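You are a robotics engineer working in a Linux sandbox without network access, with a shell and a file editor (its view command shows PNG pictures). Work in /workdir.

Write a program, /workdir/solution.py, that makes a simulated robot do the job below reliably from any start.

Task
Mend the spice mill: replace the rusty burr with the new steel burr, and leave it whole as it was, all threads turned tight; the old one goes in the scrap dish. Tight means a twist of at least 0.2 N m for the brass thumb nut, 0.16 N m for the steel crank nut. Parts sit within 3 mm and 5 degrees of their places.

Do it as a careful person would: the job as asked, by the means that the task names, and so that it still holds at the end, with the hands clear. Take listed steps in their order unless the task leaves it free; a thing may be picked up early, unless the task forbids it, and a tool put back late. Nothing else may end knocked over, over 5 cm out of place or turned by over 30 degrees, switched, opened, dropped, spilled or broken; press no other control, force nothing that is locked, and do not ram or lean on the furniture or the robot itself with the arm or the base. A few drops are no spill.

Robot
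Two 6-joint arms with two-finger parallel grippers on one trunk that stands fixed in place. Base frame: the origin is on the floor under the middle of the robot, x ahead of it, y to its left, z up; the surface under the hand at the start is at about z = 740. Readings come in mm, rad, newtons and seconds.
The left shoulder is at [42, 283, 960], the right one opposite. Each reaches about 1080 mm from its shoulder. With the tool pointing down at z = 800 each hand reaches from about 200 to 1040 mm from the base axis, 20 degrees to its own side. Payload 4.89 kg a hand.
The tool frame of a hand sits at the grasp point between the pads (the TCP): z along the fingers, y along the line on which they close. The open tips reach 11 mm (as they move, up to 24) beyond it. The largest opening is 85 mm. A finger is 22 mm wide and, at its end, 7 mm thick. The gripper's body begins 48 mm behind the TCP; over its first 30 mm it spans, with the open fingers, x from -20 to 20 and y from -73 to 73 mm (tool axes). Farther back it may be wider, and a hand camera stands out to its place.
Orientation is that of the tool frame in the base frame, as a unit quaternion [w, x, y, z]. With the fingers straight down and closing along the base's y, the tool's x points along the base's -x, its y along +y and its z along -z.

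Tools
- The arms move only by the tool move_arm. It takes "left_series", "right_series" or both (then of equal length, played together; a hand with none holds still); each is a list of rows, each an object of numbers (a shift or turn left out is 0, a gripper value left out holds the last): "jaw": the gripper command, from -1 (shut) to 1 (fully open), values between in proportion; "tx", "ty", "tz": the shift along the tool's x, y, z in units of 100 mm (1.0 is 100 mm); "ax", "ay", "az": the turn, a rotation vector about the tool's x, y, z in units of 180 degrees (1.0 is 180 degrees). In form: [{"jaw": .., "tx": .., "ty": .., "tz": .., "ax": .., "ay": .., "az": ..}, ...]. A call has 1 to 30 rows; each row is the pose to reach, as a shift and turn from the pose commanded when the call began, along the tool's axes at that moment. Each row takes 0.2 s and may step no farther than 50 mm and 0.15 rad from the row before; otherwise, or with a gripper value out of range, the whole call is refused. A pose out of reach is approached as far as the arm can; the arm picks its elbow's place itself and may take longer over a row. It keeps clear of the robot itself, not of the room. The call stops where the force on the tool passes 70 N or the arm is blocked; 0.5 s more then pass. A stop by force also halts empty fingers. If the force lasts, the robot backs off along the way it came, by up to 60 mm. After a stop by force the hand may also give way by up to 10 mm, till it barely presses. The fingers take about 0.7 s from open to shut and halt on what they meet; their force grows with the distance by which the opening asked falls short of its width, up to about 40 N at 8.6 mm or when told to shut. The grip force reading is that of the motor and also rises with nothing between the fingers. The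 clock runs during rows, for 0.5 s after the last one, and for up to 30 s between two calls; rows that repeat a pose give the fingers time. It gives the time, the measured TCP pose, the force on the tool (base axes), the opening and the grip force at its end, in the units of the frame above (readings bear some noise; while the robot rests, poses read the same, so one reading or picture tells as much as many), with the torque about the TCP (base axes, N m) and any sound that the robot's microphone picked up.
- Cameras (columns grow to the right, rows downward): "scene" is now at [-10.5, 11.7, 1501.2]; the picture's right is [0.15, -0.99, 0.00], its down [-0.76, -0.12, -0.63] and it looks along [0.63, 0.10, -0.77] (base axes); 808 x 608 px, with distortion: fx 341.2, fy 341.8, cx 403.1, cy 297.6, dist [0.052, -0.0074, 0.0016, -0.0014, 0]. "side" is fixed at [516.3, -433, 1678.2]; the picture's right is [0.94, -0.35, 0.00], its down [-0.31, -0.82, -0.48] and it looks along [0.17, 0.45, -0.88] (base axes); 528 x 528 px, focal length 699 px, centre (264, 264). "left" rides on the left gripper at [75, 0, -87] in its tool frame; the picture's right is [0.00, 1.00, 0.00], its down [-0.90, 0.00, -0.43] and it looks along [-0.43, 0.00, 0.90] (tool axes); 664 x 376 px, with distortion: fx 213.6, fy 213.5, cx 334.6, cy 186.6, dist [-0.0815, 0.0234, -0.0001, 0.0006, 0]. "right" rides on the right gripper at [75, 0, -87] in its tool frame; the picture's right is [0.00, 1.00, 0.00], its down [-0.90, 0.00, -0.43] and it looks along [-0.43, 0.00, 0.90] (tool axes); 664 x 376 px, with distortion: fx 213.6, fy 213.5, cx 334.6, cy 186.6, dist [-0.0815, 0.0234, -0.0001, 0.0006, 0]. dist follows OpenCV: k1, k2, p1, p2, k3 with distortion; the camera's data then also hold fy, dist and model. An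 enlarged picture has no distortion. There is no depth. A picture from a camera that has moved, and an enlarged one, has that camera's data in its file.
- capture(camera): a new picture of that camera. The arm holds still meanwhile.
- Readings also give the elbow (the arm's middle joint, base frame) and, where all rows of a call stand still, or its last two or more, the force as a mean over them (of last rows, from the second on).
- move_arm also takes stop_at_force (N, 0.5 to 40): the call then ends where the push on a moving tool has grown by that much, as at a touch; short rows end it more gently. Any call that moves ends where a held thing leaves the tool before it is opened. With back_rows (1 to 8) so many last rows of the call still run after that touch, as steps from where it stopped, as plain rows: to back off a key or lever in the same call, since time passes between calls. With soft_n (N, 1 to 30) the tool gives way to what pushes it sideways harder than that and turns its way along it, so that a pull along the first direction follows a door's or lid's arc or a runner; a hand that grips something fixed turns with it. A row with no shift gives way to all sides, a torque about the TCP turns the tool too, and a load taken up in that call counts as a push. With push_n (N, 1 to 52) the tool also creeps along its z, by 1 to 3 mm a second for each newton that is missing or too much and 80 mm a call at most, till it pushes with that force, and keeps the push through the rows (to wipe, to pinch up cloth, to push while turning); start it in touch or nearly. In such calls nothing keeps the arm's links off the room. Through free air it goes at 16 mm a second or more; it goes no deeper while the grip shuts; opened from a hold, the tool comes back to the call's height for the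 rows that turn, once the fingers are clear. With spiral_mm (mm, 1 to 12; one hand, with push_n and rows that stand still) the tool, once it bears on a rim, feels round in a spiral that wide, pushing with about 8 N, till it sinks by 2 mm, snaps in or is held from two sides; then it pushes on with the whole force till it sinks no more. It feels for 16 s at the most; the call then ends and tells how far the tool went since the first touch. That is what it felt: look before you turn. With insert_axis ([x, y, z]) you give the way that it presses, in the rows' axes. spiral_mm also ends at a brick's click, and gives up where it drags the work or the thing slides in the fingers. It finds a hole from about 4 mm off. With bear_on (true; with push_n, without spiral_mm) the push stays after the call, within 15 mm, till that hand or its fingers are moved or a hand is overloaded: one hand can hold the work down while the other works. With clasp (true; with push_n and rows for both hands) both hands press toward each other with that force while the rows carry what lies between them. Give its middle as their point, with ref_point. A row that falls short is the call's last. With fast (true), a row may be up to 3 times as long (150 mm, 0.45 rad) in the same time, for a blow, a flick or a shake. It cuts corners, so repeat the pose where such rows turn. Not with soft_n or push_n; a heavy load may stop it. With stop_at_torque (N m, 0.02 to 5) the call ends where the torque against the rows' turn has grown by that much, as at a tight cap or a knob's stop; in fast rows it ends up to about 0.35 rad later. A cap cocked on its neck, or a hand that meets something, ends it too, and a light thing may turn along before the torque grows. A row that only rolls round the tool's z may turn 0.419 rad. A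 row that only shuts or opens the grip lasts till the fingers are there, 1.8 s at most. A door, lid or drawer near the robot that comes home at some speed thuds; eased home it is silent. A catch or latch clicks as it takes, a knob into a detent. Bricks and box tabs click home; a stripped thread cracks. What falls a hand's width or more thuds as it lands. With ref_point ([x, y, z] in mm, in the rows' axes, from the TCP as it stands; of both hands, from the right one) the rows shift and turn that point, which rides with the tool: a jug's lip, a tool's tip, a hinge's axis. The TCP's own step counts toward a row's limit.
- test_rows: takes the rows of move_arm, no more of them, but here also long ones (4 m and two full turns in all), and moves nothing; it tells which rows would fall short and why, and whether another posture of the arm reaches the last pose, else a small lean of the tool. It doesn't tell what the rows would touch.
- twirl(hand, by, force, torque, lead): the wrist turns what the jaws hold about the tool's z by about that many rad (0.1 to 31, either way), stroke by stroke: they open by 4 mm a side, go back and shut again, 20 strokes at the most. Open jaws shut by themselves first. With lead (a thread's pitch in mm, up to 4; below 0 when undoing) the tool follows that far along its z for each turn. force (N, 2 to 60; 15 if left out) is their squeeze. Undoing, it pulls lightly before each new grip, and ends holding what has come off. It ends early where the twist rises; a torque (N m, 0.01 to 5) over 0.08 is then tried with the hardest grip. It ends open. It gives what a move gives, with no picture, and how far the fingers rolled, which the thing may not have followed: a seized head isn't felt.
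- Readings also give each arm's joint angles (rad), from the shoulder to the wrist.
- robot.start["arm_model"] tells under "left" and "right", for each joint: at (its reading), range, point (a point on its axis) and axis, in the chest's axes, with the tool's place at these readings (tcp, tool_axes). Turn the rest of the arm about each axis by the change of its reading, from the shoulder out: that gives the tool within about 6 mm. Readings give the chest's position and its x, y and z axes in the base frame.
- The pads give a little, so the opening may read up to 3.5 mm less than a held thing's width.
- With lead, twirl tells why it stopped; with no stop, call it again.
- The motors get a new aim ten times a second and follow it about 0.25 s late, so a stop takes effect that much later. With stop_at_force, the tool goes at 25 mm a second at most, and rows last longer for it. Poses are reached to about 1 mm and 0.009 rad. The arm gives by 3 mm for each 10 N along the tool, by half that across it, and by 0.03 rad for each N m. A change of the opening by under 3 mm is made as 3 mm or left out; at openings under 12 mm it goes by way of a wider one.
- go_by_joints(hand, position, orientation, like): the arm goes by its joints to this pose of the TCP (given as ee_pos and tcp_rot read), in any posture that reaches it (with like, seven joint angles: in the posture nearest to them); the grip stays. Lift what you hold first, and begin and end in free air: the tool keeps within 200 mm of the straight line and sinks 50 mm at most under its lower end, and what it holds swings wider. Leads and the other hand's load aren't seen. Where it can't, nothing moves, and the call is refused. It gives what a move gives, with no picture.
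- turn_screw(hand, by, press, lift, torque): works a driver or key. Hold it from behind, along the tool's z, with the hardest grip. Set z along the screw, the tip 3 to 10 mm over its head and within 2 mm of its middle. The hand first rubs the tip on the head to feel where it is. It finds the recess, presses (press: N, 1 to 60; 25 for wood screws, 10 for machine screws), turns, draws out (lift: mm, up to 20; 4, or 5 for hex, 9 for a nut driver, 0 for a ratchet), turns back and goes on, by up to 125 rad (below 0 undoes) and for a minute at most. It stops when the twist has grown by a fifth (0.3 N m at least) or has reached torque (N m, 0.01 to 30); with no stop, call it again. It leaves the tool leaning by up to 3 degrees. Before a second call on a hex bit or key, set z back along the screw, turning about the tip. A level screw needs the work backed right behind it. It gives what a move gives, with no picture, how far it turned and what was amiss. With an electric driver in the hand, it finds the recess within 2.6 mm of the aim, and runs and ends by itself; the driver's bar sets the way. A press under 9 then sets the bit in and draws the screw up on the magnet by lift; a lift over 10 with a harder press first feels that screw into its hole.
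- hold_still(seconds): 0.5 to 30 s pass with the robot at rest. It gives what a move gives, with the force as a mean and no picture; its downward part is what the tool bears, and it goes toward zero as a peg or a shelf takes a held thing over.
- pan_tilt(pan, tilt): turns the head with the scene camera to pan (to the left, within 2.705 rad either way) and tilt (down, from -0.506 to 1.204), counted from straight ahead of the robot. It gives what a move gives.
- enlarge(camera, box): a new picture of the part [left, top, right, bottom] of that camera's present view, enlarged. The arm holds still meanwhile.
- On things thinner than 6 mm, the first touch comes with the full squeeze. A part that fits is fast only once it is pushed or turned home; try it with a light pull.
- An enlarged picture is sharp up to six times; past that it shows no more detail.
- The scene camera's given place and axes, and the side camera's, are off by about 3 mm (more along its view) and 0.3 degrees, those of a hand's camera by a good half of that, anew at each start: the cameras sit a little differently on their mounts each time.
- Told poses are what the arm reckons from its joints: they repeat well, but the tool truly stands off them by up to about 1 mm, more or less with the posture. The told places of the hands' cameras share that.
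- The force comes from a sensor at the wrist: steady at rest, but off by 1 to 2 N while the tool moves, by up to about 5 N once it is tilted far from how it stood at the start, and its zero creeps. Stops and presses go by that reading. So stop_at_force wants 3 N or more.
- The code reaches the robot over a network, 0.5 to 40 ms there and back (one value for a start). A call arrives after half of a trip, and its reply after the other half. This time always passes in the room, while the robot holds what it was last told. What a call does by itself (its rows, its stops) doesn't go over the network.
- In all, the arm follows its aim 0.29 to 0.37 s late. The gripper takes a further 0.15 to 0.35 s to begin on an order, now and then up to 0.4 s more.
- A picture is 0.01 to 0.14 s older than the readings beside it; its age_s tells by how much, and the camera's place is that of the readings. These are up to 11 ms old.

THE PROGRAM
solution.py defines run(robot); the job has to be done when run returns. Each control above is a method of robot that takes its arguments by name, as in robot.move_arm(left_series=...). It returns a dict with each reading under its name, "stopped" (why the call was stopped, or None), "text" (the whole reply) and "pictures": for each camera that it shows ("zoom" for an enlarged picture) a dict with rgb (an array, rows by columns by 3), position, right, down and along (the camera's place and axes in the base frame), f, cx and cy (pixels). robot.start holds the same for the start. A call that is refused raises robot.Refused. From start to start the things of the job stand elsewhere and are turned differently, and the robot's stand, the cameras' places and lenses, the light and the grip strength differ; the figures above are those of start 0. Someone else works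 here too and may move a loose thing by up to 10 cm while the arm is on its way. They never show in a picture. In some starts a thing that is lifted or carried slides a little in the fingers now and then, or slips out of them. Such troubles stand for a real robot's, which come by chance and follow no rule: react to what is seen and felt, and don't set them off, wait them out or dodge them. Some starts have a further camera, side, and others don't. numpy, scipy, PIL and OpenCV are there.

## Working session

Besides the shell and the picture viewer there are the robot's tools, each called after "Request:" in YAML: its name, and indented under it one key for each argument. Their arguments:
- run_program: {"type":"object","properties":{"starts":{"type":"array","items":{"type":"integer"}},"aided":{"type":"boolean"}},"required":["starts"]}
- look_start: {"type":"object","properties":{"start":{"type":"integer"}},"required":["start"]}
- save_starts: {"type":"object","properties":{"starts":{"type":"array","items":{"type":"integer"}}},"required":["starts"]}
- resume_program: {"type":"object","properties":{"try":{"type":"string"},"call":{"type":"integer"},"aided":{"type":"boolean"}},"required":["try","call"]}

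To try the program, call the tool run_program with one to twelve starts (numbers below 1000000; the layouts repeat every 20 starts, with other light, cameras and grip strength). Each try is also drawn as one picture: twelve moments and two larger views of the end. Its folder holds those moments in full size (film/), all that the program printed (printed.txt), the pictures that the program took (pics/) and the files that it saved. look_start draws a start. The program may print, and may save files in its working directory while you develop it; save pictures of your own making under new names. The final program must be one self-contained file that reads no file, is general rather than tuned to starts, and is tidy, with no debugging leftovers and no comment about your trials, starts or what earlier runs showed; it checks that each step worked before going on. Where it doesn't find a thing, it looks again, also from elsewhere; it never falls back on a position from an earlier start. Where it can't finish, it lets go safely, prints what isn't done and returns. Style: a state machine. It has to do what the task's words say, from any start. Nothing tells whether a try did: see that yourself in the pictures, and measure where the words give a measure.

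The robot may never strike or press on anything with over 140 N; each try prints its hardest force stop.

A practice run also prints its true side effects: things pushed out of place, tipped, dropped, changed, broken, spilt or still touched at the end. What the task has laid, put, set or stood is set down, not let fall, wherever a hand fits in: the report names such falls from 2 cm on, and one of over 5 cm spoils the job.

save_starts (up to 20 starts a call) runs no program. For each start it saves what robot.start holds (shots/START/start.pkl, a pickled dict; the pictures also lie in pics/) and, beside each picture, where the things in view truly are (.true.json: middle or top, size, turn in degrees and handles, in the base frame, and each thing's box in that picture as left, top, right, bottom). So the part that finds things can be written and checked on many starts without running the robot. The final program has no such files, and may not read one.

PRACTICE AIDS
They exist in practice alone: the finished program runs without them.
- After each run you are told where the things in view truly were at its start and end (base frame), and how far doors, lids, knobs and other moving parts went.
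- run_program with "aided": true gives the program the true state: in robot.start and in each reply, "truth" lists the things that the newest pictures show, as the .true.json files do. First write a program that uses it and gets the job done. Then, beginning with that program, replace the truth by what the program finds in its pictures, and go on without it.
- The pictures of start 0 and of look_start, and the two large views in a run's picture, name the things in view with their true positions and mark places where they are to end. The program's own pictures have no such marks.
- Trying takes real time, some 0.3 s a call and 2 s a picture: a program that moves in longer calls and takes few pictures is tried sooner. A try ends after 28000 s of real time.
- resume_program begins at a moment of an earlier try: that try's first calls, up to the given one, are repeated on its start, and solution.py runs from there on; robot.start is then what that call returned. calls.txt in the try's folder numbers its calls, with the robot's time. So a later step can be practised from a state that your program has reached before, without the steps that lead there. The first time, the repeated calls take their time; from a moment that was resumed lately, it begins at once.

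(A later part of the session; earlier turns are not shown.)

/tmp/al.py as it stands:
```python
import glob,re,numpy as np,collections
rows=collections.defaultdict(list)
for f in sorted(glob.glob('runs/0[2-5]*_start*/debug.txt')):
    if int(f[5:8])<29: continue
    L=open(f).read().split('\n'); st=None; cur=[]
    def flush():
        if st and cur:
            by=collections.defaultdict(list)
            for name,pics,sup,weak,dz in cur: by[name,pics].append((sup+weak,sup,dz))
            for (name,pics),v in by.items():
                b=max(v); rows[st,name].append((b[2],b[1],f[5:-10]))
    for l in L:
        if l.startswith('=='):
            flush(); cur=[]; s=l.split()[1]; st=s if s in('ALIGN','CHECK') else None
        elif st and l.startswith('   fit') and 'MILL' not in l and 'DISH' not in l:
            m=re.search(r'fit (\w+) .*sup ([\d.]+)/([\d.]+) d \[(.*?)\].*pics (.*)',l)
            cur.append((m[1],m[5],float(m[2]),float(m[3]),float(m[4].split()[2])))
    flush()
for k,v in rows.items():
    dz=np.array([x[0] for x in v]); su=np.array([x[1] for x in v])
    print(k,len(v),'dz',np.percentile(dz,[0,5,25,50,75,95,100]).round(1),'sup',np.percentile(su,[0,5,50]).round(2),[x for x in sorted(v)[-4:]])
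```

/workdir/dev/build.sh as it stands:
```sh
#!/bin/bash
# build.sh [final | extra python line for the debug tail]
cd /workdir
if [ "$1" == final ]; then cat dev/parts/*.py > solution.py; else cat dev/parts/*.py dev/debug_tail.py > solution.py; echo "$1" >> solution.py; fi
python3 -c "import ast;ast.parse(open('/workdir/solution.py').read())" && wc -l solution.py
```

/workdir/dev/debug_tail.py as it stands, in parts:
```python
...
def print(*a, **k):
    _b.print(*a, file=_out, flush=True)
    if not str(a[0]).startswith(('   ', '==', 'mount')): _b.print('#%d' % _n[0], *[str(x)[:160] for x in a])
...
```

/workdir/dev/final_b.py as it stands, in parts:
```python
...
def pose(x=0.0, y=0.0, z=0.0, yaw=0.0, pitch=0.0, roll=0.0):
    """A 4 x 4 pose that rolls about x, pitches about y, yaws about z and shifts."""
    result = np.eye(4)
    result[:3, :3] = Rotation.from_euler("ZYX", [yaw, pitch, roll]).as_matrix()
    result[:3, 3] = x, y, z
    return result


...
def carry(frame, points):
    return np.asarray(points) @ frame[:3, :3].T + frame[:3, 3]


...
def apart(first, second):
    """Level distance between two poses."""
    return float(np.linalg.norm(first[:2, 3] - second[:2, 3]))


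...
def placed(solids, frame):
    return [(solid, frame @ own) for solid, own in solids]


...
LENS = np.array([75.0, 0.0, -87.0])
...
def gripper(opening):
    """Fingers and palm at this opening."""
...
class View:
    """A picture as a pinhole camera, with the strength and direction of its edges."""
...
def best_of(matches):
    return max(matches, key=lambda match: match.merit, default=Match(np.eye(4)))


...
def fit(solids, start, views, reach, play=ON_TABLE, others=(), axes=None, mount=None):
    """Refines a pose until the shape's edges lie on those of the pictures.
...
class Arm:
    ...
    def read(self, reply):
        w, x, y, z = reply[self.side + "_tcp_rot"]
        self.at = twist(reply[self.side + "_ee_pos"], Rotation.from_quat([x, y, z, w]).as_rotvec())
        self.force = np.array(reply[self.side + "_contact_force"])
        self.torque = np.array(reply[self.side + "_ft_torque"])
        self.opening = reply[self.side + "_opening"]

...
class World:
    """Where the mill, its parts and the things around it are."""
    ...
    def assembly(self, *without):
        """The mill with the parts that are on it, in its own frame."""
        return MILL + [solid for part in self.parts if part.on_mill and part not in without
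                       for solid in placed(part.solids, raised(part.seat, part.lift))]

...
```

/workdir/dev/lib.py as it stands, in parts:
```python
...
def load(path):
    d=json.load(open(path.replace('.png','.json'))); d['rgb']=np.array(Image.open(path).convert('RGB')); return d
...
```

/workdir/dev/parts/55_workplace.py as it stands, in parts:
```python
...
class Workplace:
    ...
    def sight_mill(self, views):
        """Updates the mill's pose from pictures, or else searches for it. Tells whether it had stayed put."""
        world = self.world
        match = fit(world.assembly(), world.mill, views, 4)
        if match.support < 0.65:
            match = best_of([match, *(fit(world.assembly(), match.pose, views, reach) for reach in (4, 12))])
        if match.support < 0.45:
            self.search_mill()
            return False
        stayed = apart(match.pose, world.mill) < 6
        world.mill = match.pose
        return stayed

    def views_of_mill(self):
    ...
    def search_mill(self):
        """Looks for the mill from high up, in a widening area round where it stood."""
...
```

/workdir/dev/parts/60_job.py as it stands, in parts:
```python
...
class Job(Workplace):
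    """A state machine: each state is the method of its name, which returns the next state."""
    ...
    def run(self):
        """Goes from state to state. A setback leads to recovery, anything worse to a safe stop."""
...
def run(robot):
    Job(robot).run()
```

View /tmp/low.png

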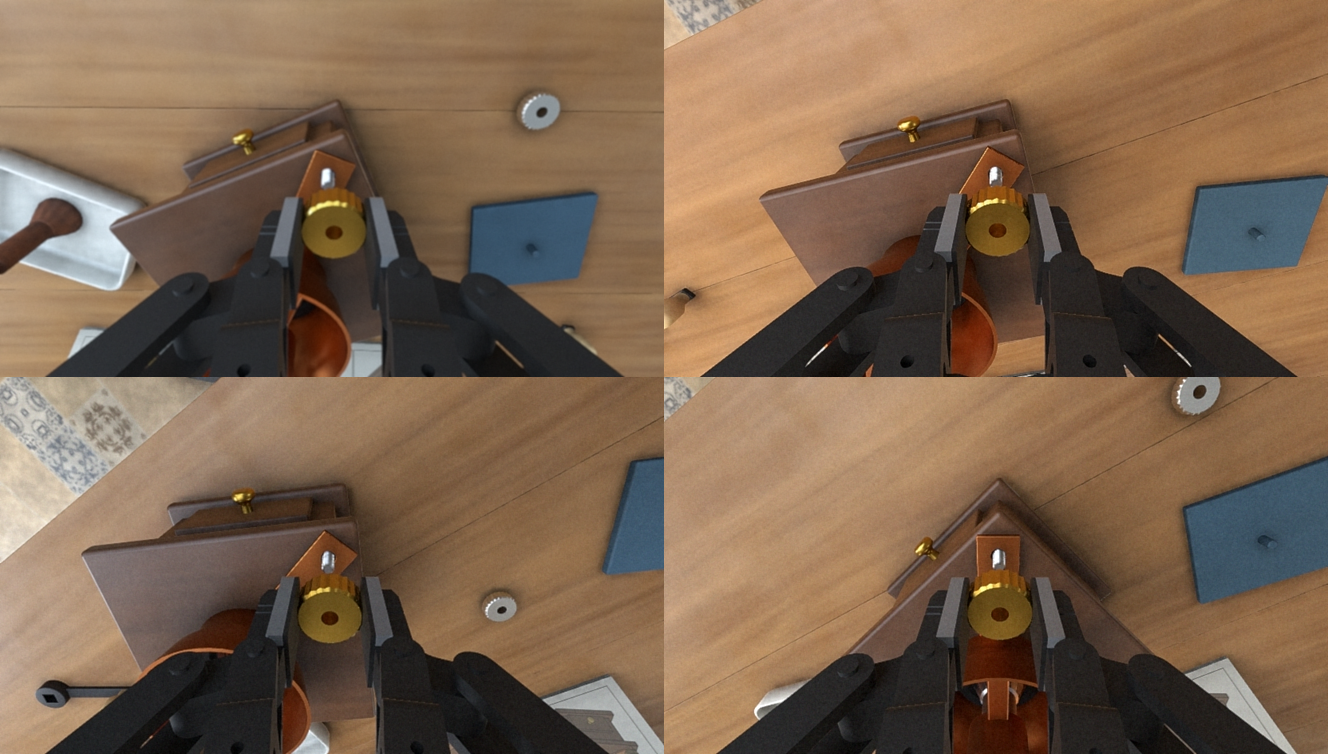

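```bash
cd /workdir && cat > /tmp/sep.py <<'E'
import pickle,json,sys,types,numpy as np,glob,os,math
from PIL import Image
from multiprocessing import Pool
m=types.ModuleType('sol'); sys.modules['sol']=m; exec(''.join(open(f).read() for f in sorted(glob.glob('dev/parts/*.py'))),m.__dict__); globals().update({k:v for k,v in m.__dict__.items() if not k.startswith('__')})
def one(run):
    try: d=pickle.load(open(f'{run}/debug.pkl','rb'))
    except Exception: return []
    pics={p:json.load(open(p)) for p in glob.glob(f'{run}/pics/*zoom.json')}
    rng=np.random.default_rng(1); res=[]; done=set()
    keys=sorted(d['states'])
    for name,start,got,sup,ns,mounts in d['log']:
        if name!='MILL' or len(ns)!=1 or ns[0] in done or ns[0] not in d['looks']: continue
        n=ns[0]; done.add(n)
        k=max((k for k in keys if k[0]<n),key=lambda k:(k[0],k[1] in('FIT_IN','APPROACH','ALIGN')))
        st=pickle.loads(d['states'][k]); w=World()
        for p,v in zip(w.parts,st['parts']): vars(p).update(v)
        side,at,op=d['looks'][n]; want=carry(at,LENS)
        p=min(pics,key=lambda p:np.linalg.norm(np.array(pics[p]['position'])-want)+1e-3*pics[p]['f'])
        pic=dict(pics[p]); pic['rgb']=np.array(Image.open(p[:-5]+'.png').convert('RGB'))
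        held=[s for q in w.parts if q.in_hand is not None for s in placed(q.solids,q.in_hand)]
        v=View(pic,mounts[0],placed([*gripper(op),*held],at))
        def sight(s):
            a=fit(w.assembly(),s,[v],4)
            if a.support<0.65: a=best_of([a,*(fit(w.assembly(),a.pose,[v],r) for r in (4,12))])
            return a
        a=sight(start); res.append((1,k[1],a.support,a.weakest,apart(a.pose,start),run[5:],n))
        for _ in range(2):
            ang=rng.uniform(0,6.28); r=rng.uniform(8,100) if rng.random()<0.5 else rng.uniform(8,30)
            s=pose(r*math.cos(ang),r*math.sin(ang))@got@pose(yaw=rng.normal(0,0.1)*(rng.random()<0.5))
            b=sight(s)
            if apart(b.pose,got)>4: res.append((0,k[1],b.support,b.weakest,apart(b.pose,s),run[5:],n))
    return res
runs=sorted(glob.glob('runs/040_*')+glob.glob('runs/055_*'))
with Pool(os.cpu_count()) as P: R=[x for r in P.map(one,runs) for x in r]
pickle.dump(R,open('/tmp/sep.pkl','wb'))
for t in (1,0):
    A=np.array([x[2:5] for x in R if x[0]==t]); q=[0,1,5,50] if t else [50,95,99,100]
    print('true' if t else 'wrong',len(A),'sup',np.percentile(A[:,0],q).round(2),'weak',np.percentile(A[:,1],q).round(2),'mean',np.percentile(A[:,:2].mean(1),q).round(2))
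print(sorted([(round(x[2],2),round(x[3],2),round(x[4],1),x[1]) for x in R if not x[0]])[-10:])
E
nproc; OMP_NUM_THREADS=1 timeout 560 python3 /tmp/sep.py
```

```text
2
true 364 sup [0.44 0.48 0.65 0.77] weak [0.35 0.45 0.61 0.75] mean [0.39 0.47 0.63 0.76]
wrong 728 sup [0.19 0.3  0.34 0.38] weak [0.15 0.25 0.3  0.36] mean [0.17 0.27 0.31 0.37]
[(np.float64(0.34), np.float64(0.3), 5.7, 'APPROACH'), (np.float64(0.34), np.float64(0.32), 4.7, 'FIT_IN'), (np.float64(0.34), np.float64(0.33), 5.7, 'ALIGN'), (np.float64(0.35), np.float64(0.25), 4.8, 'FIT_IN'), (np.float64(0.36), np.float64(0.27), 6.2, 'APPROACH'), (np.float64(0.36), np.float64(0.34), 4.9, 'ALIGN'), (np.float64(0.37), np.float64(0.24), 6.7, 'APPROACH'), (np.float64(0.37), np.float64(0.35), 4.9, 'APPROACH'), (np.float64(0.38), np.float64(0.25), 4.4, 'FIT_IN'), (np.float64(0.38), np.float64(0.36), 5.9, 'FIT_IN')]
```

```bash
cd /workdir && python3 - <<'E'
import pickle,numpy as np
R=pickle.load(open('/tmp/sep.pkl','rb'))
for lim in (2.5,3.5):
    A=np.array([x[2] for x in R if not x[0] and x[4]<lim]); print('wrong, moved <',lim,len(A),np.percentile(A,[50,95,99,100]).round(2))
print('true low',sorted((round(float(x[2]),2),round(x[4],1),x[1]) for x in R if x[0])[:14])
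E
```

```text
wrong, moved < 2.5 389 [0.19 0.27 0.29 0.34]
wrong, moved < 3.5 535 [0.19 0.27 0.3  0.34]
true low [(0.44, 0.5, 'APPROACH'), (0.47, 0.8, 'FIT_IN'), (0.47, 1.6, 'FIT_IN'), (0.47, 1.7, 'FIT_IN'), (0.48, 1.2, 'FIT_IN'), (0.49, 1.5, 'FIT_IN'), (0.5, 1.8, 'FIT_IN'), (0.51, 0.8, 'FIT_IN'), (0.52, 1.5, 'FIT_IN'), (0.55, 1.4, 'FIT_IN'), (0.56, 0.8, 'FIT_IN'), (0.57, 0.3, 'FIT_IN'), (0.59, 1.2, 'FIT_IN'), (0.6, 0.9, 'FIT_IN')]
```

```bash
cd /workdir && python3 - <<'E'
def sub(f,a,b):
    s=open(f).read(); assert s.count(a)==1,(f,a,s.count(a)); open(f,'w').write(s.replace(a,b))
sub('dev/parts/55_workplace.py','''        if match.support < 0.45:
            self.search_mill()
            return False
        stayed = apart(match.pose, world.mill) < 6
        world.mill = match.pose
        return stayed
''','''        shift = apart(match.pose, world.mill)
        if match.support < (0.37 if shift < 3 else 0.45):       # the hand may hide much of it
            self.search_mill()
            return False
        world.mill = match.pose
        return shift < 6
''')
E
dev/build.sh "$(cat <<'E'
_sos = Job.seen_off_seat
def _s2(self, part, views):
    r = _sos(self, part, views)
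    return None if len(views) < 3 else r
Job.seen_off_seat = _s2
E
)"
```

```text
2281 solution.py
```

Request:
run_program:
  starts: [109,103,102,110]
  aided: true

```text
start 109: the program ran to its end; ended at 868 s after 357 calls; force stops 0; side effects: none; picture: runs/058_start109/film.png
truly, at the start (base frame, mm): wooden spice mill middle [432.0, 5.0, 836.0], turned -116.0 degrees; steel burr middle [608.0, 369.0, 778.0], turned -11.0 degrees; copper hopper middle [432.0, 5.0, 873.0], turned -71.0 degrees; mill crank middle [396.0, -8.0, 925.0], turned -161.0 degrees; brass thumb nut middle [406.0, 83.0, 853.0], turned -116.0 degrees; brass thumb nut middle [459.0, -72.0, 853.0], turned -116.0 degrees; steel crank nut middle [432.0, 5.0, 927.0], turned -116.0 degrees; rusty burr middle [432.0, 5.0, 880.0], turned -161.0 degrees; spice scrap top [558.0, -203.0, 744.0], turned -93.0 degrees; scrap dish middle [558.0, -203.0, 752.0], turned -93.0 degrees; spare part board middle [574.0, 233.0, 750.0], turned -55.0 degrees
truly, at the end (base frame, mm): wooden spice mill middle [433.0, 4.0, 836.0], turned -116.0 degrees; steel burr middle [434.0, 4.0, 880.0], turned 109.0 degrees; copper hopper middle [434.0, 4.0, 873.0], turned -71.0 degrees; mill crank middle [397.0, -9.0, 925.0], turned -161.0 degrees; brass thumb nut middle [407.0, 82.0, 853.0], turned 159.0 degrees; brass thumb nut middle [460.0, -74.0, 853.0], turned -141.0 degrees; steel crank nut middle [433.0, 4.0, 927.0], turned -175.0 degrees; rusty burr middle [554.0, -202.0, 782.0], turned 32.0 degrees; spice scrap top [558.0, -203.0, 744.0], turned -93.0 degrees; striped t-shirt middle [624.0, 626.0, 771.0], its own corners (two of the hem, then the upper outer ends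) [[658.0, 598.0, 742.0], [600.0, 609.0, 741.0], [538.0, 594.0, 741.0], [672.0, 663.0, 741.0]], the middle of its top edge [560.0, 645.0, 759.0], 20% lying open
truly, parts that move: spice mill drawer slides from 0 (shut) to 70 (open) mm: 0 at the start, 0 to 0 on the way, 0 at the end
#357 The mill is mended.
#357 END real 925s sim 868s

start 103: the program ran to its end; ended at 893 s after 352 calls; force stops 0; side effects: none; picture: runs/058_start103/film.png
truly, at the start (base frame, mm): wooden spice mill middle [620.0, 241.0, 836.0], turned -67.0 degrees; steel burr middle [668.0, 515.0, 786.0], turned 79.0 degrees; copper hopper middle [620.0, 241.0, 873.0], turned -22.0 degrees; mill crank middle [606.0, 205.0, 925.0], turned -112.0 degrees; brass thumb nut middle [544.0, 272.0, 853.0], turned -67.0 degrees; brass thumb nut middle [696.0, 211.0, 853.0], turned -67.0 degrees; steel crank nut middle [620.0, 241.0, 927.0], turned -67.0 degrees; rusty burr middle [620.0, 241.0, 880.0], turned -112.0 degrees; spice scrap top [641.0, 27.0, 744.0], turned -116.0 degrees; spare part board middle [668.0, 466.0, 750.0], turned -81.0 degrees
truly, at the end (base frame, mm): wooden spice mill middle [621.0, 242.0, 836.0], turned -67.0 degrees; steel burr middle [622.0, 242.0, 880.0], turned -112.0 degrees; copper hopper middle [621.0, 242.0, 873.0], turned -22.0 degrees; mill crank middle [607.0, 206.0, 925.0], turned -112.0 degrees; brass thumb nut middle [545.0, 273.0, 853.0], turned -133.0 degrees; brass thumb nut middle [697.0, 211.0, 853.0], turned -99.0 degrees; steel crank nut middle [621.0, 242.0, 927.0], turned -143.0 degrees; rusty burr middle [640.0, 26.0, 782.0], turned 53.0 degrees; spice scrap top [641.0, 27.0, 744.0], turned -116.0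 degrees
truly, parts that move: spice mill drawer slides from 0 (shut) to 70 (open) mm: 0 at the start, 0 to 0 on the way, 0 at the end
#352 The mill is mended.
#352 END real 927s sim 893s

start 102: the program ran to its end; ended at 892 s after 353 calls; force stops 0; side effects: none; picture: runs/058_start102/film.png
truly, at the start (base frame, mm): wooden spice mill middle [382.0, 7.0, 836.0], turned -103.0 degrees; steel burr middle [548.0, 340.0, 786.0], turned -117.0 degrees; copper hopper middle [382.0, 7.0, 873.0], turned -58.0 degrees; mill crank middle [349.0, -14.0, 925.0], turned -148.0 degrees; brass thumb nut middle [339.0, 76.0, 853.0], turned -103.0 degrees; brass thumb nut middle [426.0, -63.0, 853.0], turned -103.0 degrees; steel crank nut middle [382.0, 7.0, 927.0], turned -103.0 degrees; rusty burr middle [382.0, 7.0, 880.0], turned -148.0 degrees; spice scrap top [574.0, -188.0, 744.0], turned -90.0 degrees; spare part board middle [534.0, 289.0, 750.0], turned -101.0 degrees
truly, at the end (base frame, mm): wooden spice mill middle [382.0, 9.0, 836.0], turned -103.0 degrees; steel burr middle [383.0, 9.0, 880.0], turned 32.0 degrees; copper hopper middle [383.0, 9.0, 873.0], turned -58.0 degrees; mill crank middle [350.0, -12.0, 925.0], turned -148.0 degrees; brass thumb nut middle [339.0, 78.0, 853.0], turned 126.0 degrees; brass thumb nut middle [426.0, -61.0, 853.0], turned -171.0 degrees; steel crank nut middle [382.0, 9.0, 927.0], turned -159.0 degrees; rusty burr middle [575.0, -191.0, 782.0], turned 34.0 degrees; spice scrap top [574.0, -188.0, 744.0], turned -90.0 degrees; striped t-shirt middle [624.0, 626.0, 771.0], its own corners (two of the hem, then the upper outer ends) [[658.0, 598.0, 742.0], [600.0, 609.0, 741.0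], [538.0, 594.0, 741.0], [672.0, 663.0, 741.0]], the middle of its top edge [560.0, 645.0, 759.0], 20% lying open
truly, parts that move: spice mill drawer slides from 0 (shut) to 70 (open) mm: 0 at the start, 0 to 0 on the way, 0 at the end
#353 The mill is mended.
#353 END real 917s sim 892s

start 110: the program ran to its end; ended at 945 s after 372 calls; force stops 0; side effects: none; picture: runs/058_start110/film.png
truly, at the start (base frame, mm): wooden spice mill middle [626.0, 115.0, 836.0], turned -137.0 degrees; steel burr middle [649.0, 474.0, 786.0], turned 121.0 degrees; copper hopper middle [626.0, 115.0, 873.0], turned -92.0 degrees; mill crank middle [587.0, 117.0, 925.0], turned 178.0 degrees; brass thumb nut middle [629.0, 197.0, 853.0], turned -137.0 degrees; brass thumb nut middle [623.0, 33.0, 853.0], turned -137.0 degrees; steel crank nut middle [626.0, 115.0, 927.0], turned -137.0 degrees; rusty burr middle [626.0, 115.0, 880.0], turned 178.0 degrees; spice scrap top [673.0, -90.0, 744.0], turned -99.0 degrees; scrap dish middle [673.0, -90.0, 752.0], turned -99.0 degrees; spice mill drawer middle [610.0, 133.0, 774.0], slid to 0.0 (shut 0.0, open 70.0); spare part board middle [618.0, 442.0, 750.0], turned -68.0 degrees
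truly, at the end (base frame, mm): wooden spice mill middle [627.0, 113.0, 836.0], turned -137.0 degrees; steel burr middle [627.0, 113.0, 880.0], turned 177.0 degrees; copper hopper middle [627.0, 112.0, 873.0], turned -93.0 degrees; mill crank middle [588.0, 115.0, 925.0], turned 177.0 degrees; brass thumb nut middle [631.0, 195.0, 853.0], turned 47.0 degrees; brass thumb nut middle [624.0, 31.0, 853.0], turned 168.0 degrees; steel crank nut middle [627.0, 113.0, 927.0], turned 170.0 degrees; rusty burr middle [674.0, -90.0, 782.0], turned 72.0 degrees; spice scrap top [673.0, -90.0, 744.0], turned -99.0 degrees; spare part board middle [618.0, 442.0, 750.0], turned -68.0 degrees
truly, parts that move: spice mill drawer slides from 0 (shut) to 70 (open) mm: 0 at the start, 0 to 0 on the way, 0 at the end
#372 The mill is mended.
#372 END real 982s sim 945s
```

```bash
cd /workdir && python3 - <<'E'
exec(open('/tmp/al.py').read().replace("if int(f[5:8])<29","if int(f[5:8])<58").replace("rows[st,name].append","rows[st,name,pics.count(',')+1].append").replace(",[x for x in sorted(v)[-4:]]",""))
E
grep -n "== ALIGN" -A60 runs/058_start110/debug.txt | grep -v "   fit" | cut -c1-150 | head -30; grep -n "SCREW_ON brass" -A40 runs/058_start110/debug.txt | cut -c1-170 | grep -v "   fit" | sed -n '1,75p'
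```

```text
('ALIGN', 'BURR', 2) 4 dz [0.4 0.4 0.4 0.5 0.7 1.  1.1] sup [0.82 0.82 0.86]
('ALIGN', 'BURR', 3) 4 dz [-0.4 -0.4 -0.4 -0.4 -0.3 -0.1 -0.1] sup [0.66 0.67 0.76]
('ALIGN', 'HOPPER', 1) 4 dz [0.3 0.3 0.3 0.4 0.5 0.6 0.7] sup [0.71 0.71 0.72]
('ALIGN', 'HOPPER', 3) 4 dz [-0.5 -0.5 -0.4 -0.3 -0.   0.2  0.2] sup [0.71 0.72 0.75]
('ALIGN', 'CRANK', 1) 4 dz [-0.1 -0.   0.2  0.6  1.1  1.5  1.6] sup [0.68 0.68 0.73]
('ALIGN', 'CRANK', 3) 4 dz [-1.4 -1.4 -1.3 -1.1 -1.1 -1.  -1. ] sup [0.66 0.67 0.72]
('CHECK', 'STEEL_NUT', 3) 4 dz [0.1 0.1 0.1 0.1 0.4 1.  1.2] sup [0.6  0.62 0.71]
('CHECK', 'BRASS_NUT', 3) 4 dz [-1.6 -1.6 -1.5 -1.1 -0.6 -0.5 -0.4] sup [0.76 0.77 0.8 ]
('CHECK', 'CRANK', 3) 4 dz [-2.4 -2.3 -2.1 -1.9 -1.9 -1.9 -1.9] sup [0.62 0.62 0.66]
('CHECK', 'HOPPER', 3) 4 dz [-0.3 -0.3 -0.1  0.   0.1  0.2  0.2] sup [0.67 0.68 0.72]
('CHECK', 'BURR', 1) 4 dz [0. 0. 0. 0. 0. 0. 0.] sup [0.7  0.71 0.77]
180:== ALIGN steel burr #191 509s cpu 176
201-== NEXT_STEP steel burr #201 523s cpu 179
202-== APPROACH hopper #201 523s cpu 179
203-   grasp left MILL (805.3 433.8 811.0 y11.7 t0.0) w 30 rest tilt 0 place lean 0
206-   #206 532s l rows 8 {'stop_at_for': 6} (805.5 433.5 810.7 y11.6 t0.2) w 0.00 F [ 0.7 -0.3  0.9] Tz 0.00 op 44.8 
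207-== PICK hopper #206 532s cpu 181
208-   #207 533s l rows 1  (805.5 433.4 810.8 y11.6 t0.2) w 0.00 F [0.5 0.5 1.5] Tz -0.03 op 30.0 
209-   #208 534s l rows 1 {'stop_at_for': 8} (805.6 433.3 815.0 y11.7 t0.2) w 0.01 F [-0.4 -0.5 -1.7] Tz -0.02 op 30.0 
210-== FIT_IN hopper #209 535s cpu 181
211-   held hopper d [-0.27 -0.85 -0.24] turn [-0.01 -0.02  0.22] sup 0.72 pic 211 
213-   #213 546s l rows 21 {'stop_at_for': 4.0} (627.3 113.8 912.6 y-2.3 t0.1) w 0.25 F [ 0.4  0.  -0.7] Tz -0.03 op 30.0 row 21 (left hand): the forc
214-   #214 548s l rows 1  (627.3 113.8 912.7 y-2.3 t0.1) w 0.25 F [0.4 0.1 1.4] Tz -0.02 op 42.4 
215:== ALIGN hopper #215 549s cpu 182
236-== NEXT_STEP hopper #224 563s cpu 186
237-== APPROACH brass thumb nut #224 563s cpu 186
238-   grasp left MILL (566.2 -225.4 766.5 y-33.6 t0.0) w 26 rest tilt 0 place lean 0
241-   #229 574s l rows 8 {'stop_at_for': 6} (566.4 -225.8 766.2 y-33.5 t0.2) w 0.16 F [-0.1 -0.4  0.5] Tz 0.00 op 42.4 
242-== PICK brass thumb nut #229 574s cpu 187
243-   #230 576s l rows 1  (566.5 -225.8 766.3 y-33.5 t0.2) w 0.16 F [ 0.1 -0.4  0.7] Tz -0.01 op 25.6 
244-   #231 577s l rows 1 {'stop_at_for': 8} (566.4 -225.6 771.4 y-33.5 t0.2) w 0.16 F [ 0.3  0.  -0.2] Tz -0.02 op 25.6 
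245-== FIT_IN brass thumb nut #232 578s cpu 187
246-   held brass thumb nut d [-0.04 -0.94  1.18] turn [-0.  0. -0.] sup 0.79 pic 234 
248-   #236 585s l rows 4 {'stop_at_for': 4.0} (624.2 32.3 877.0 y-9.5 t0.4) w 0.24 F [-0.1  0.3  0.8] Tz -0.02 op 25.6 row 4 (left hand): the force o
249-== SCREW_ON brass thumb nut #236 585s cpu 188
250-   #237 586s l rows 1  (624.2 32.3 877.1 y-9.5 t0.4) w 0.24 F [0.4 0.3 0.5] Tz -0.01 op 35.2 
251-   #239 590s l rows 1  (624.3 31.1 878.2 y134.1 t0.3) w 2.75 F [0.5 0.1 0.7] Tz -0.02 op 26.0 
252-   #240 594s l rows 14 {'push_n': 3, 'stop_at_tor': 0.1} (625.6 31.6 876.9 y178.9 t0.3) w -2.76 F [5.4 0.1 2. ] Tz -0.01 op 26.0 
253-   #241 599s l rows 15  (623.9 31.1 875.8 y134.7 t0.3) w 2.76 F [-0.2  0.2  1. ] Tz -0.03 op 35.2 
254-   #242 605s l rows 15 {'stop_at_tor': 0.08} (624.3 31.4 874.9 y179.5 t0.4) w -2.74 F [ 0.2 -1.   0.8] Tz -0.01 op 25.2 
255-   #243 609s l rows 15  (623.9 31.2 875.1 y134.5 t0.4) w 2.75 F [0.9 0.  0.5] Tz -0.04 op 35.6 
249:== SCREW_ON brass thumb nut #236 585s cpu 188
250-   #237 586s l rows 1  (624.2 32.3 877.1 y-9.5 t0.4) w 0.24 F [0.4 0.3 0.5] Tz -0.01 op 35.2 
251-   #239 590s l rows 1  (624.3 31.1 878.2 y134.1 t0.3) w 2.75 F [0.5 0.1 0.7] Tz -0.02 op 26.0 
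252-   #240 594s l rows 14 {'push_n': 3, 'stop_at_tor': 0.1} (625.6 31.6 876.9 y178.9 t0.3) w -2.76 F [5.4 0.1 2. ] Tz -0.01 op 26.0 
253-   #241 599s l rows 15  (623.9 31.1 875.8 y134.7 t0.3) w 2.76 F [-0.2  0.2  1. ] Tz -0.03 op 35.2 
254-   #242 605s l rows 15 {'stop_at_tor': 0.08} (624.3 31.4 874.9 y179.5 t0.4) w -2.74 F [ 0.2 -1.   0.8] Tz -0.01 op 25.2 
255-   #243 609s l rows 15  (623.9 31.2 875.1 y134.5 t0.4) w 2.75 F [0.9 0.  0.5] Tz -0.04 op 35.6 
256-   #244 614s l rows 15 {'stop_at_tor': 0.08} (624.2 31.5 874.1 y179.1 t0.3) w -2.75 F [ 0.4 -0.6  1. ] Tz 0.00 op 26.0 
257-   #245 618s l rows 15  (624.1 31.4 874.2 y134.4 t0.2) w 2.75 F [0.6 0.4 0.2] Tz -0.03 op 34.8 
258-   #246 623s l rows 15 {'stop_at_tor': 0.08} (624.3 31.3 873.2 y179.3 t0.2) w -2.75 F [ 0.4 -0.1  0.8] Tz 0.00 op 25.2 
259-   #247 627s l rows 15  (624.4 31.3 873.2 y134.5 t0.3) w 2.75 F [ 0.5 -0.2  0. ] Tz -0.03 op 35.6 
260-   #248 634s l rows 15 {'stop_at_tor': 0.08} (624.1 31.4 872.1 y179.4 t0.3) w -2.75 F [0.3 0.2 1.1] Tz 0.00 op 26.0 
261-   #249 638s l rows 15  (624.1 31.5 872.3 y134.5 t0.2) w 2.75 F [ 0.6 -0.4  0.4] Tz -0.03 op 34.8 
262-   #250 643s l rows 15 {'stop_at_tor': 0.08} (624.1 31.4 871.2 y179.3 t0.4) w -2.75 F [0.1 0.2 1.2] Tz -0.01 op 25.2 
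263-   #251 647s l rows 15  (624.1 31.2 871.4 y134.4 t0.1) w 2.75 F [-0.5  0.2  0.2] Tz -0.04 op 35.6 
264-   #252 653s l rows 15 {'stop_at_tor': 0.08} (624.3 31.6 870.7 y-137.3 t0.3) w -1.99 F [ 0.5 -0.1  1.2] Tz -0.09 op 26.0 row 14 (left hand): the torque grew by the am
265-   #253 656s l rows 11  (624.4 31.2 871.9 y86.0 t0.3) w 1.91 F [ 0.2 -0.2  0.6] Tz -0.02 op 34.8 
266-   #254 660s l rows 18 {'stop_at_tor': 0.30000000000000004} (623.9 31.4 871.5 y65.5 t0.3) w 1.55 F [0.7 1.5 1.3] Tz -0.26 op 25.2 row 8 (left hand): the torque grew b
267-   #255 661s l rows 1  (623.9 31.4 871.6 y65.9 t0.3) w 1.56 F [0.4 0.4 0.7] Tz -0.03 op 35.2 
268-   #256 662s l rows 18 {'stop_at_tor': 0.30000000000000004} (623.9 31.4 871.6 y63.6 t0.3) w 1.52 F [-0.5  0.   0.5] Tz -0.34 op 25.2 row 4 (left hand): the torque gre
269-   #257 664s l rows 1  (623.9 31.4 871.6 y64.2 t0.3) w 1.53 F [-0.6 -0.1  0.1] Tz -0.02 op 35.2 
270-== NEXT_STEP brass thumb nut #258 665s cpu 188
271-== APPROACH brass thumb nut #258 665s cpu 188
272-   grasp left MILL (536.1 298.2 766.5 y11.3 t0.0) w 26 rest tilt 0 place lean 0
275-   #263 674s l rows 8 {'stop_at_for': 6} (535.9 298.3 766.5 y11.6 t0.1) w 0.18 F [0.8 0.  1.7] Tz -0.03 op 41.2 
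276-== PICK brass thumb nut #263 674s cpu 190
277-   #264 676s l rows 1  (536.0 298.3 766.4 y11.6 t0.1) w 0.18 F [ 0.8 -0.4  1.7] Tz -0.04 op 25.2 
278-   #265 677s l rows 1 {'stop_at_for': 8} (536.2 298.2 771.7 y11.6 t0.1) w 0.18 F [ 0.3  0.  -0.3] Tz -0.04 op 25.2 
279-== FIT_IN brass thumb nut #266 678s cpu 190
280-   held brass thumb nut d [-0.38 -0.96  0.56] turn [-0.    0.02  0.  ] sup 0.80 pic 268 
282-   #270 684s l rows 4 {'stop_at_for': 4.0} (629.9 195.3 883.6 y-9.3 t0.3) w -0.01 F [ 0.3 -0.6 -0.2] Tz -0.06 op 25.2 row 4 (left hand): the force on the tool changed
283-   held brass thumb nut d [-0.21 -0.14  0.75] turn [ 0.    0.01 -0.  ] sup 0.79 pic 271 
284-   #272 689s l rows 3 {'push_n': 6, 'spiral_mm': 4} (629.6 195.5 877.9 y-9.3 t0.5) w -0.01 F [-0.1  0.6  1.4] Tz -0.02 op 25.2 row 3 (left hand): it sank and bears ag
285-   #273 690s l rows 1 {'stop_at_for': 4.0} (629.6 195.5 877.9 y-9.3 t0.5) w -0.01 F [0.3 0.1 1.4] Tz -0.02 op 25.2 row 1 (left hand): the force on the tool changed by
286:== SCREW_ON brass thumb nut #273 690s cpu 190
287-   #274 691s l rows 1  (629.5 195.5 877.9 y-9.3 t0.5) w -0.01 F [0.6 0.3 0.7] Tz -0.01 op 35.2 
288-   #277 696s l rows 1  (631.0 194.6 877.6 y148.5 t0.2) w 2.75 F [1.9 2.6 0.3] Tz -0.06 op 25.6 
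289-   #278 700s l rows 14 {'push_n': 3, 'stop_at_tor': 0.1} (631.4 195.7 876.6 y-166.9 t0.3) w -2.76 F [4.3 5.6 0.7] Tz -0.01 op 25.2 
290-   #279 705s l rows 15  (630.5 192.9 876.5 y148.8 t0.1) w 2.76 F [ 0.7 -0.1  0.7] Tz -0.03 op 35.6 
291-   #280 709s l rows 15 {'stop_at_tor': 0.08} (631.5 195.5 875.5 y-166.6 t0.5) w -2.75 F [4.1 5.6 1.6] Tz -0.01 op 26.0 
292-   #281 714s l rows 15  (630.6 193.0 875.5 y148.7 t0.2) w 2.76 F [-0.1 -0.3  0.6] Tz -0.04 op 35.2 
293-   #282 719s l rows 15 {'stop_at_tor': 0.08} (631.4 195.4 874.6 y-166.4 t0.4) w -2.75 F [1.5 5.2 0.9] Tz -0.02 op 25.2 
294-   #283 724s l rows 15  (631.0 193.1 874.6 y148.8 t0.1) w 2.76 F [-0.1 -0.2  0.9] Tz -0.03 op 35.6 
295-   #284 729s l rows 15 {'stop_at_tor': 0.08} (631.7 195.5 874.0 y-166.3 t0.3) w -2.75 F [5.1 5.5 1. ] Tz -0.02 op 26.0 
296-   #285 733s l rows 15  (631.0 193.0 874.0 y148.8 t0.1) w 2.76 F [-0.3  0.   0.4] Tz -0.04 op 35.2 
297-   #286 739s l rows 15 {'stop_at_tor': 0.08} (631.3 195.4 873.2 y-166.3 t0.4) w -2.74 F [1.1 5.8 1.3] Tz 0.00 op 25.2 
298-   #287 744s l rows 15  (630.5 193.0 873.0 y149.0 t0.1) w 2.76 F [-0.3  0.2  0.8] Tz -0.03 op 35.6 
299-   #288 749s l rows 15 {'stop_at_tor': 0.08} (631.6 195.3 872.2 y-166.4 t0.3) w -2.75 F [3.8 6.7 0.9] Tz -0.01 op 26.0 
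300-   #289 753s l rows 15  (630.2 193.7 871.8 y149.0 t0.1) w 2.76 F [ 0.3 -0.1  0.6] Tz -0.04 op 35.2 
301-   #290 757s l rows 15 {'stop_at_tor': 0.08} (630.6 195.5 871.3 y-126.1 t0.4) w -2.04 F [0.7 0.  1.5] Tz -0.08 op 25.2 row 15 (left hand): the torque grew by the amou
302-   #291 760s l rows 11  (630.5 195.6 871.6 y100.6 t0.5) w 1.91 F [ 0.5 -0.2  1.2] Tz -0.02 op 35.6 
303-   #292 764s l rows 18 {'stop_at_tor': 0.30000000000000004} (630.3 195.4 871.6 y76.9 t0.4) w 1.50 F [0.3 0.1 1.2] Tz -0.30 op 26.0 row 9 (left hand): the torque grew 
304-   #293 765s l rows 1  (630.3 195.4 871.6 y77.5 t0.4) w 1.51 F [ 0.1 -0.2  0.8] Tz -0.02 op 34.8 
305-   #294 767s l rows 18 {'stop_at_tor': 0.30000000000000004} (630.4 195.5 871.6 y76.1 t0.4) w 1.49 F [1.7 0.2 0.6] Tz -0.30 op 26.0 row 4 (left hand): the torque grew 
306-   #295 768s l rows 1  (630.4 195.5 871.6 y76.6 t0.4) w 1.50 F [ 0.2 -0.2  0.6] Tz -0.04 op 34.8 
307-== NEXT_STEP brass thumb nut #296 769s cpu 191
308-== APPROACH crank #296 769s cpu 191
309-   grasp left MILL (513.2 -143.4 765.0 y-78.4 t0.0) w 31 rest tilt 0 place lean 0
312-   #302 779s l rows 8 {'stop_at_for': 6} (513.3 -143.8 764.9 y-78.4 t0.0) w -0.66 F [ 0.6 -0.2  1.2] Tz -0.03 op 46.0 
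313-== PICK crank #302 779s cpu 192
314-   #303 781s l rows 1  (513.3 -143.8 765.0 y-78.4 t0.0) w -0.66 F [ 0.8 -0.4  1.4] Tz -0.04 op 30.8 
315-   #304 782s l rows 1 {'stop_at_for': 8} (513.6 -143.7 769.5 y-78.4 t0.2) w -0.66 F [ 0.8  0.  -1. ] Tz -0.06 op 30.8 
316-== FIT_IN crank #305 783s cpu 192
317-   held crank d [ 1.15  0.76 -1.46] turn [-0.    1.19 -0.03] sup 0.78 pic 307 
319-   #309 790s l rows 8 {'stop_at_for': 4.0} (627.3 110.2 943.7 y-93.0 t1.1) w -1.34 F [-0.4 -0.2  1.7] Tz -0.04 op 30.8 row 7 (left hand): the force on the tool change
320-   held crank d [-0.43  0.18  0.65] turn [-0.11 -0.37  0.07] sup 0.76 pic 310 
321-   #311 795s l rows 3 {'push_n': 6, 'spiral_mm': 4} (626.9 111.9 932.8 y-93.0 t1.1) w -1.34 F [-0.3  0.2  2.6] Tz -0.04 op 30.8 row 3 (left hand): it sank and bears a
322-   #312 796s l rows 2 {'stop_at_for': 4.0} (626.9 111.9 932.8 y-93.0 t1.1) w -1.34 F [-0.3 -0.1  2.4] Tz -0.04 op 30.8 row 2 (left hand): the force on the tool change
323-   #314 801s l rows 1  (628.6 111.5 934.3 y-2.7 t1.0) w 0.24 F [0.1 0.2 0.8] Tz -0.04 op 43.2 
324-== ALIGN crank #315 802s cpu 193
```

```bash
cd /workdir && dev/build.sh final && cp solution.py dev/final_c.py && awk 'length>120' solution.py | wc -l && grep -n -i -E "debug|_DROP|_RESUME|open\(|imwrite|pickle|truth|trial" solution.py | head
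```

```text
2107 solution.py
0
```

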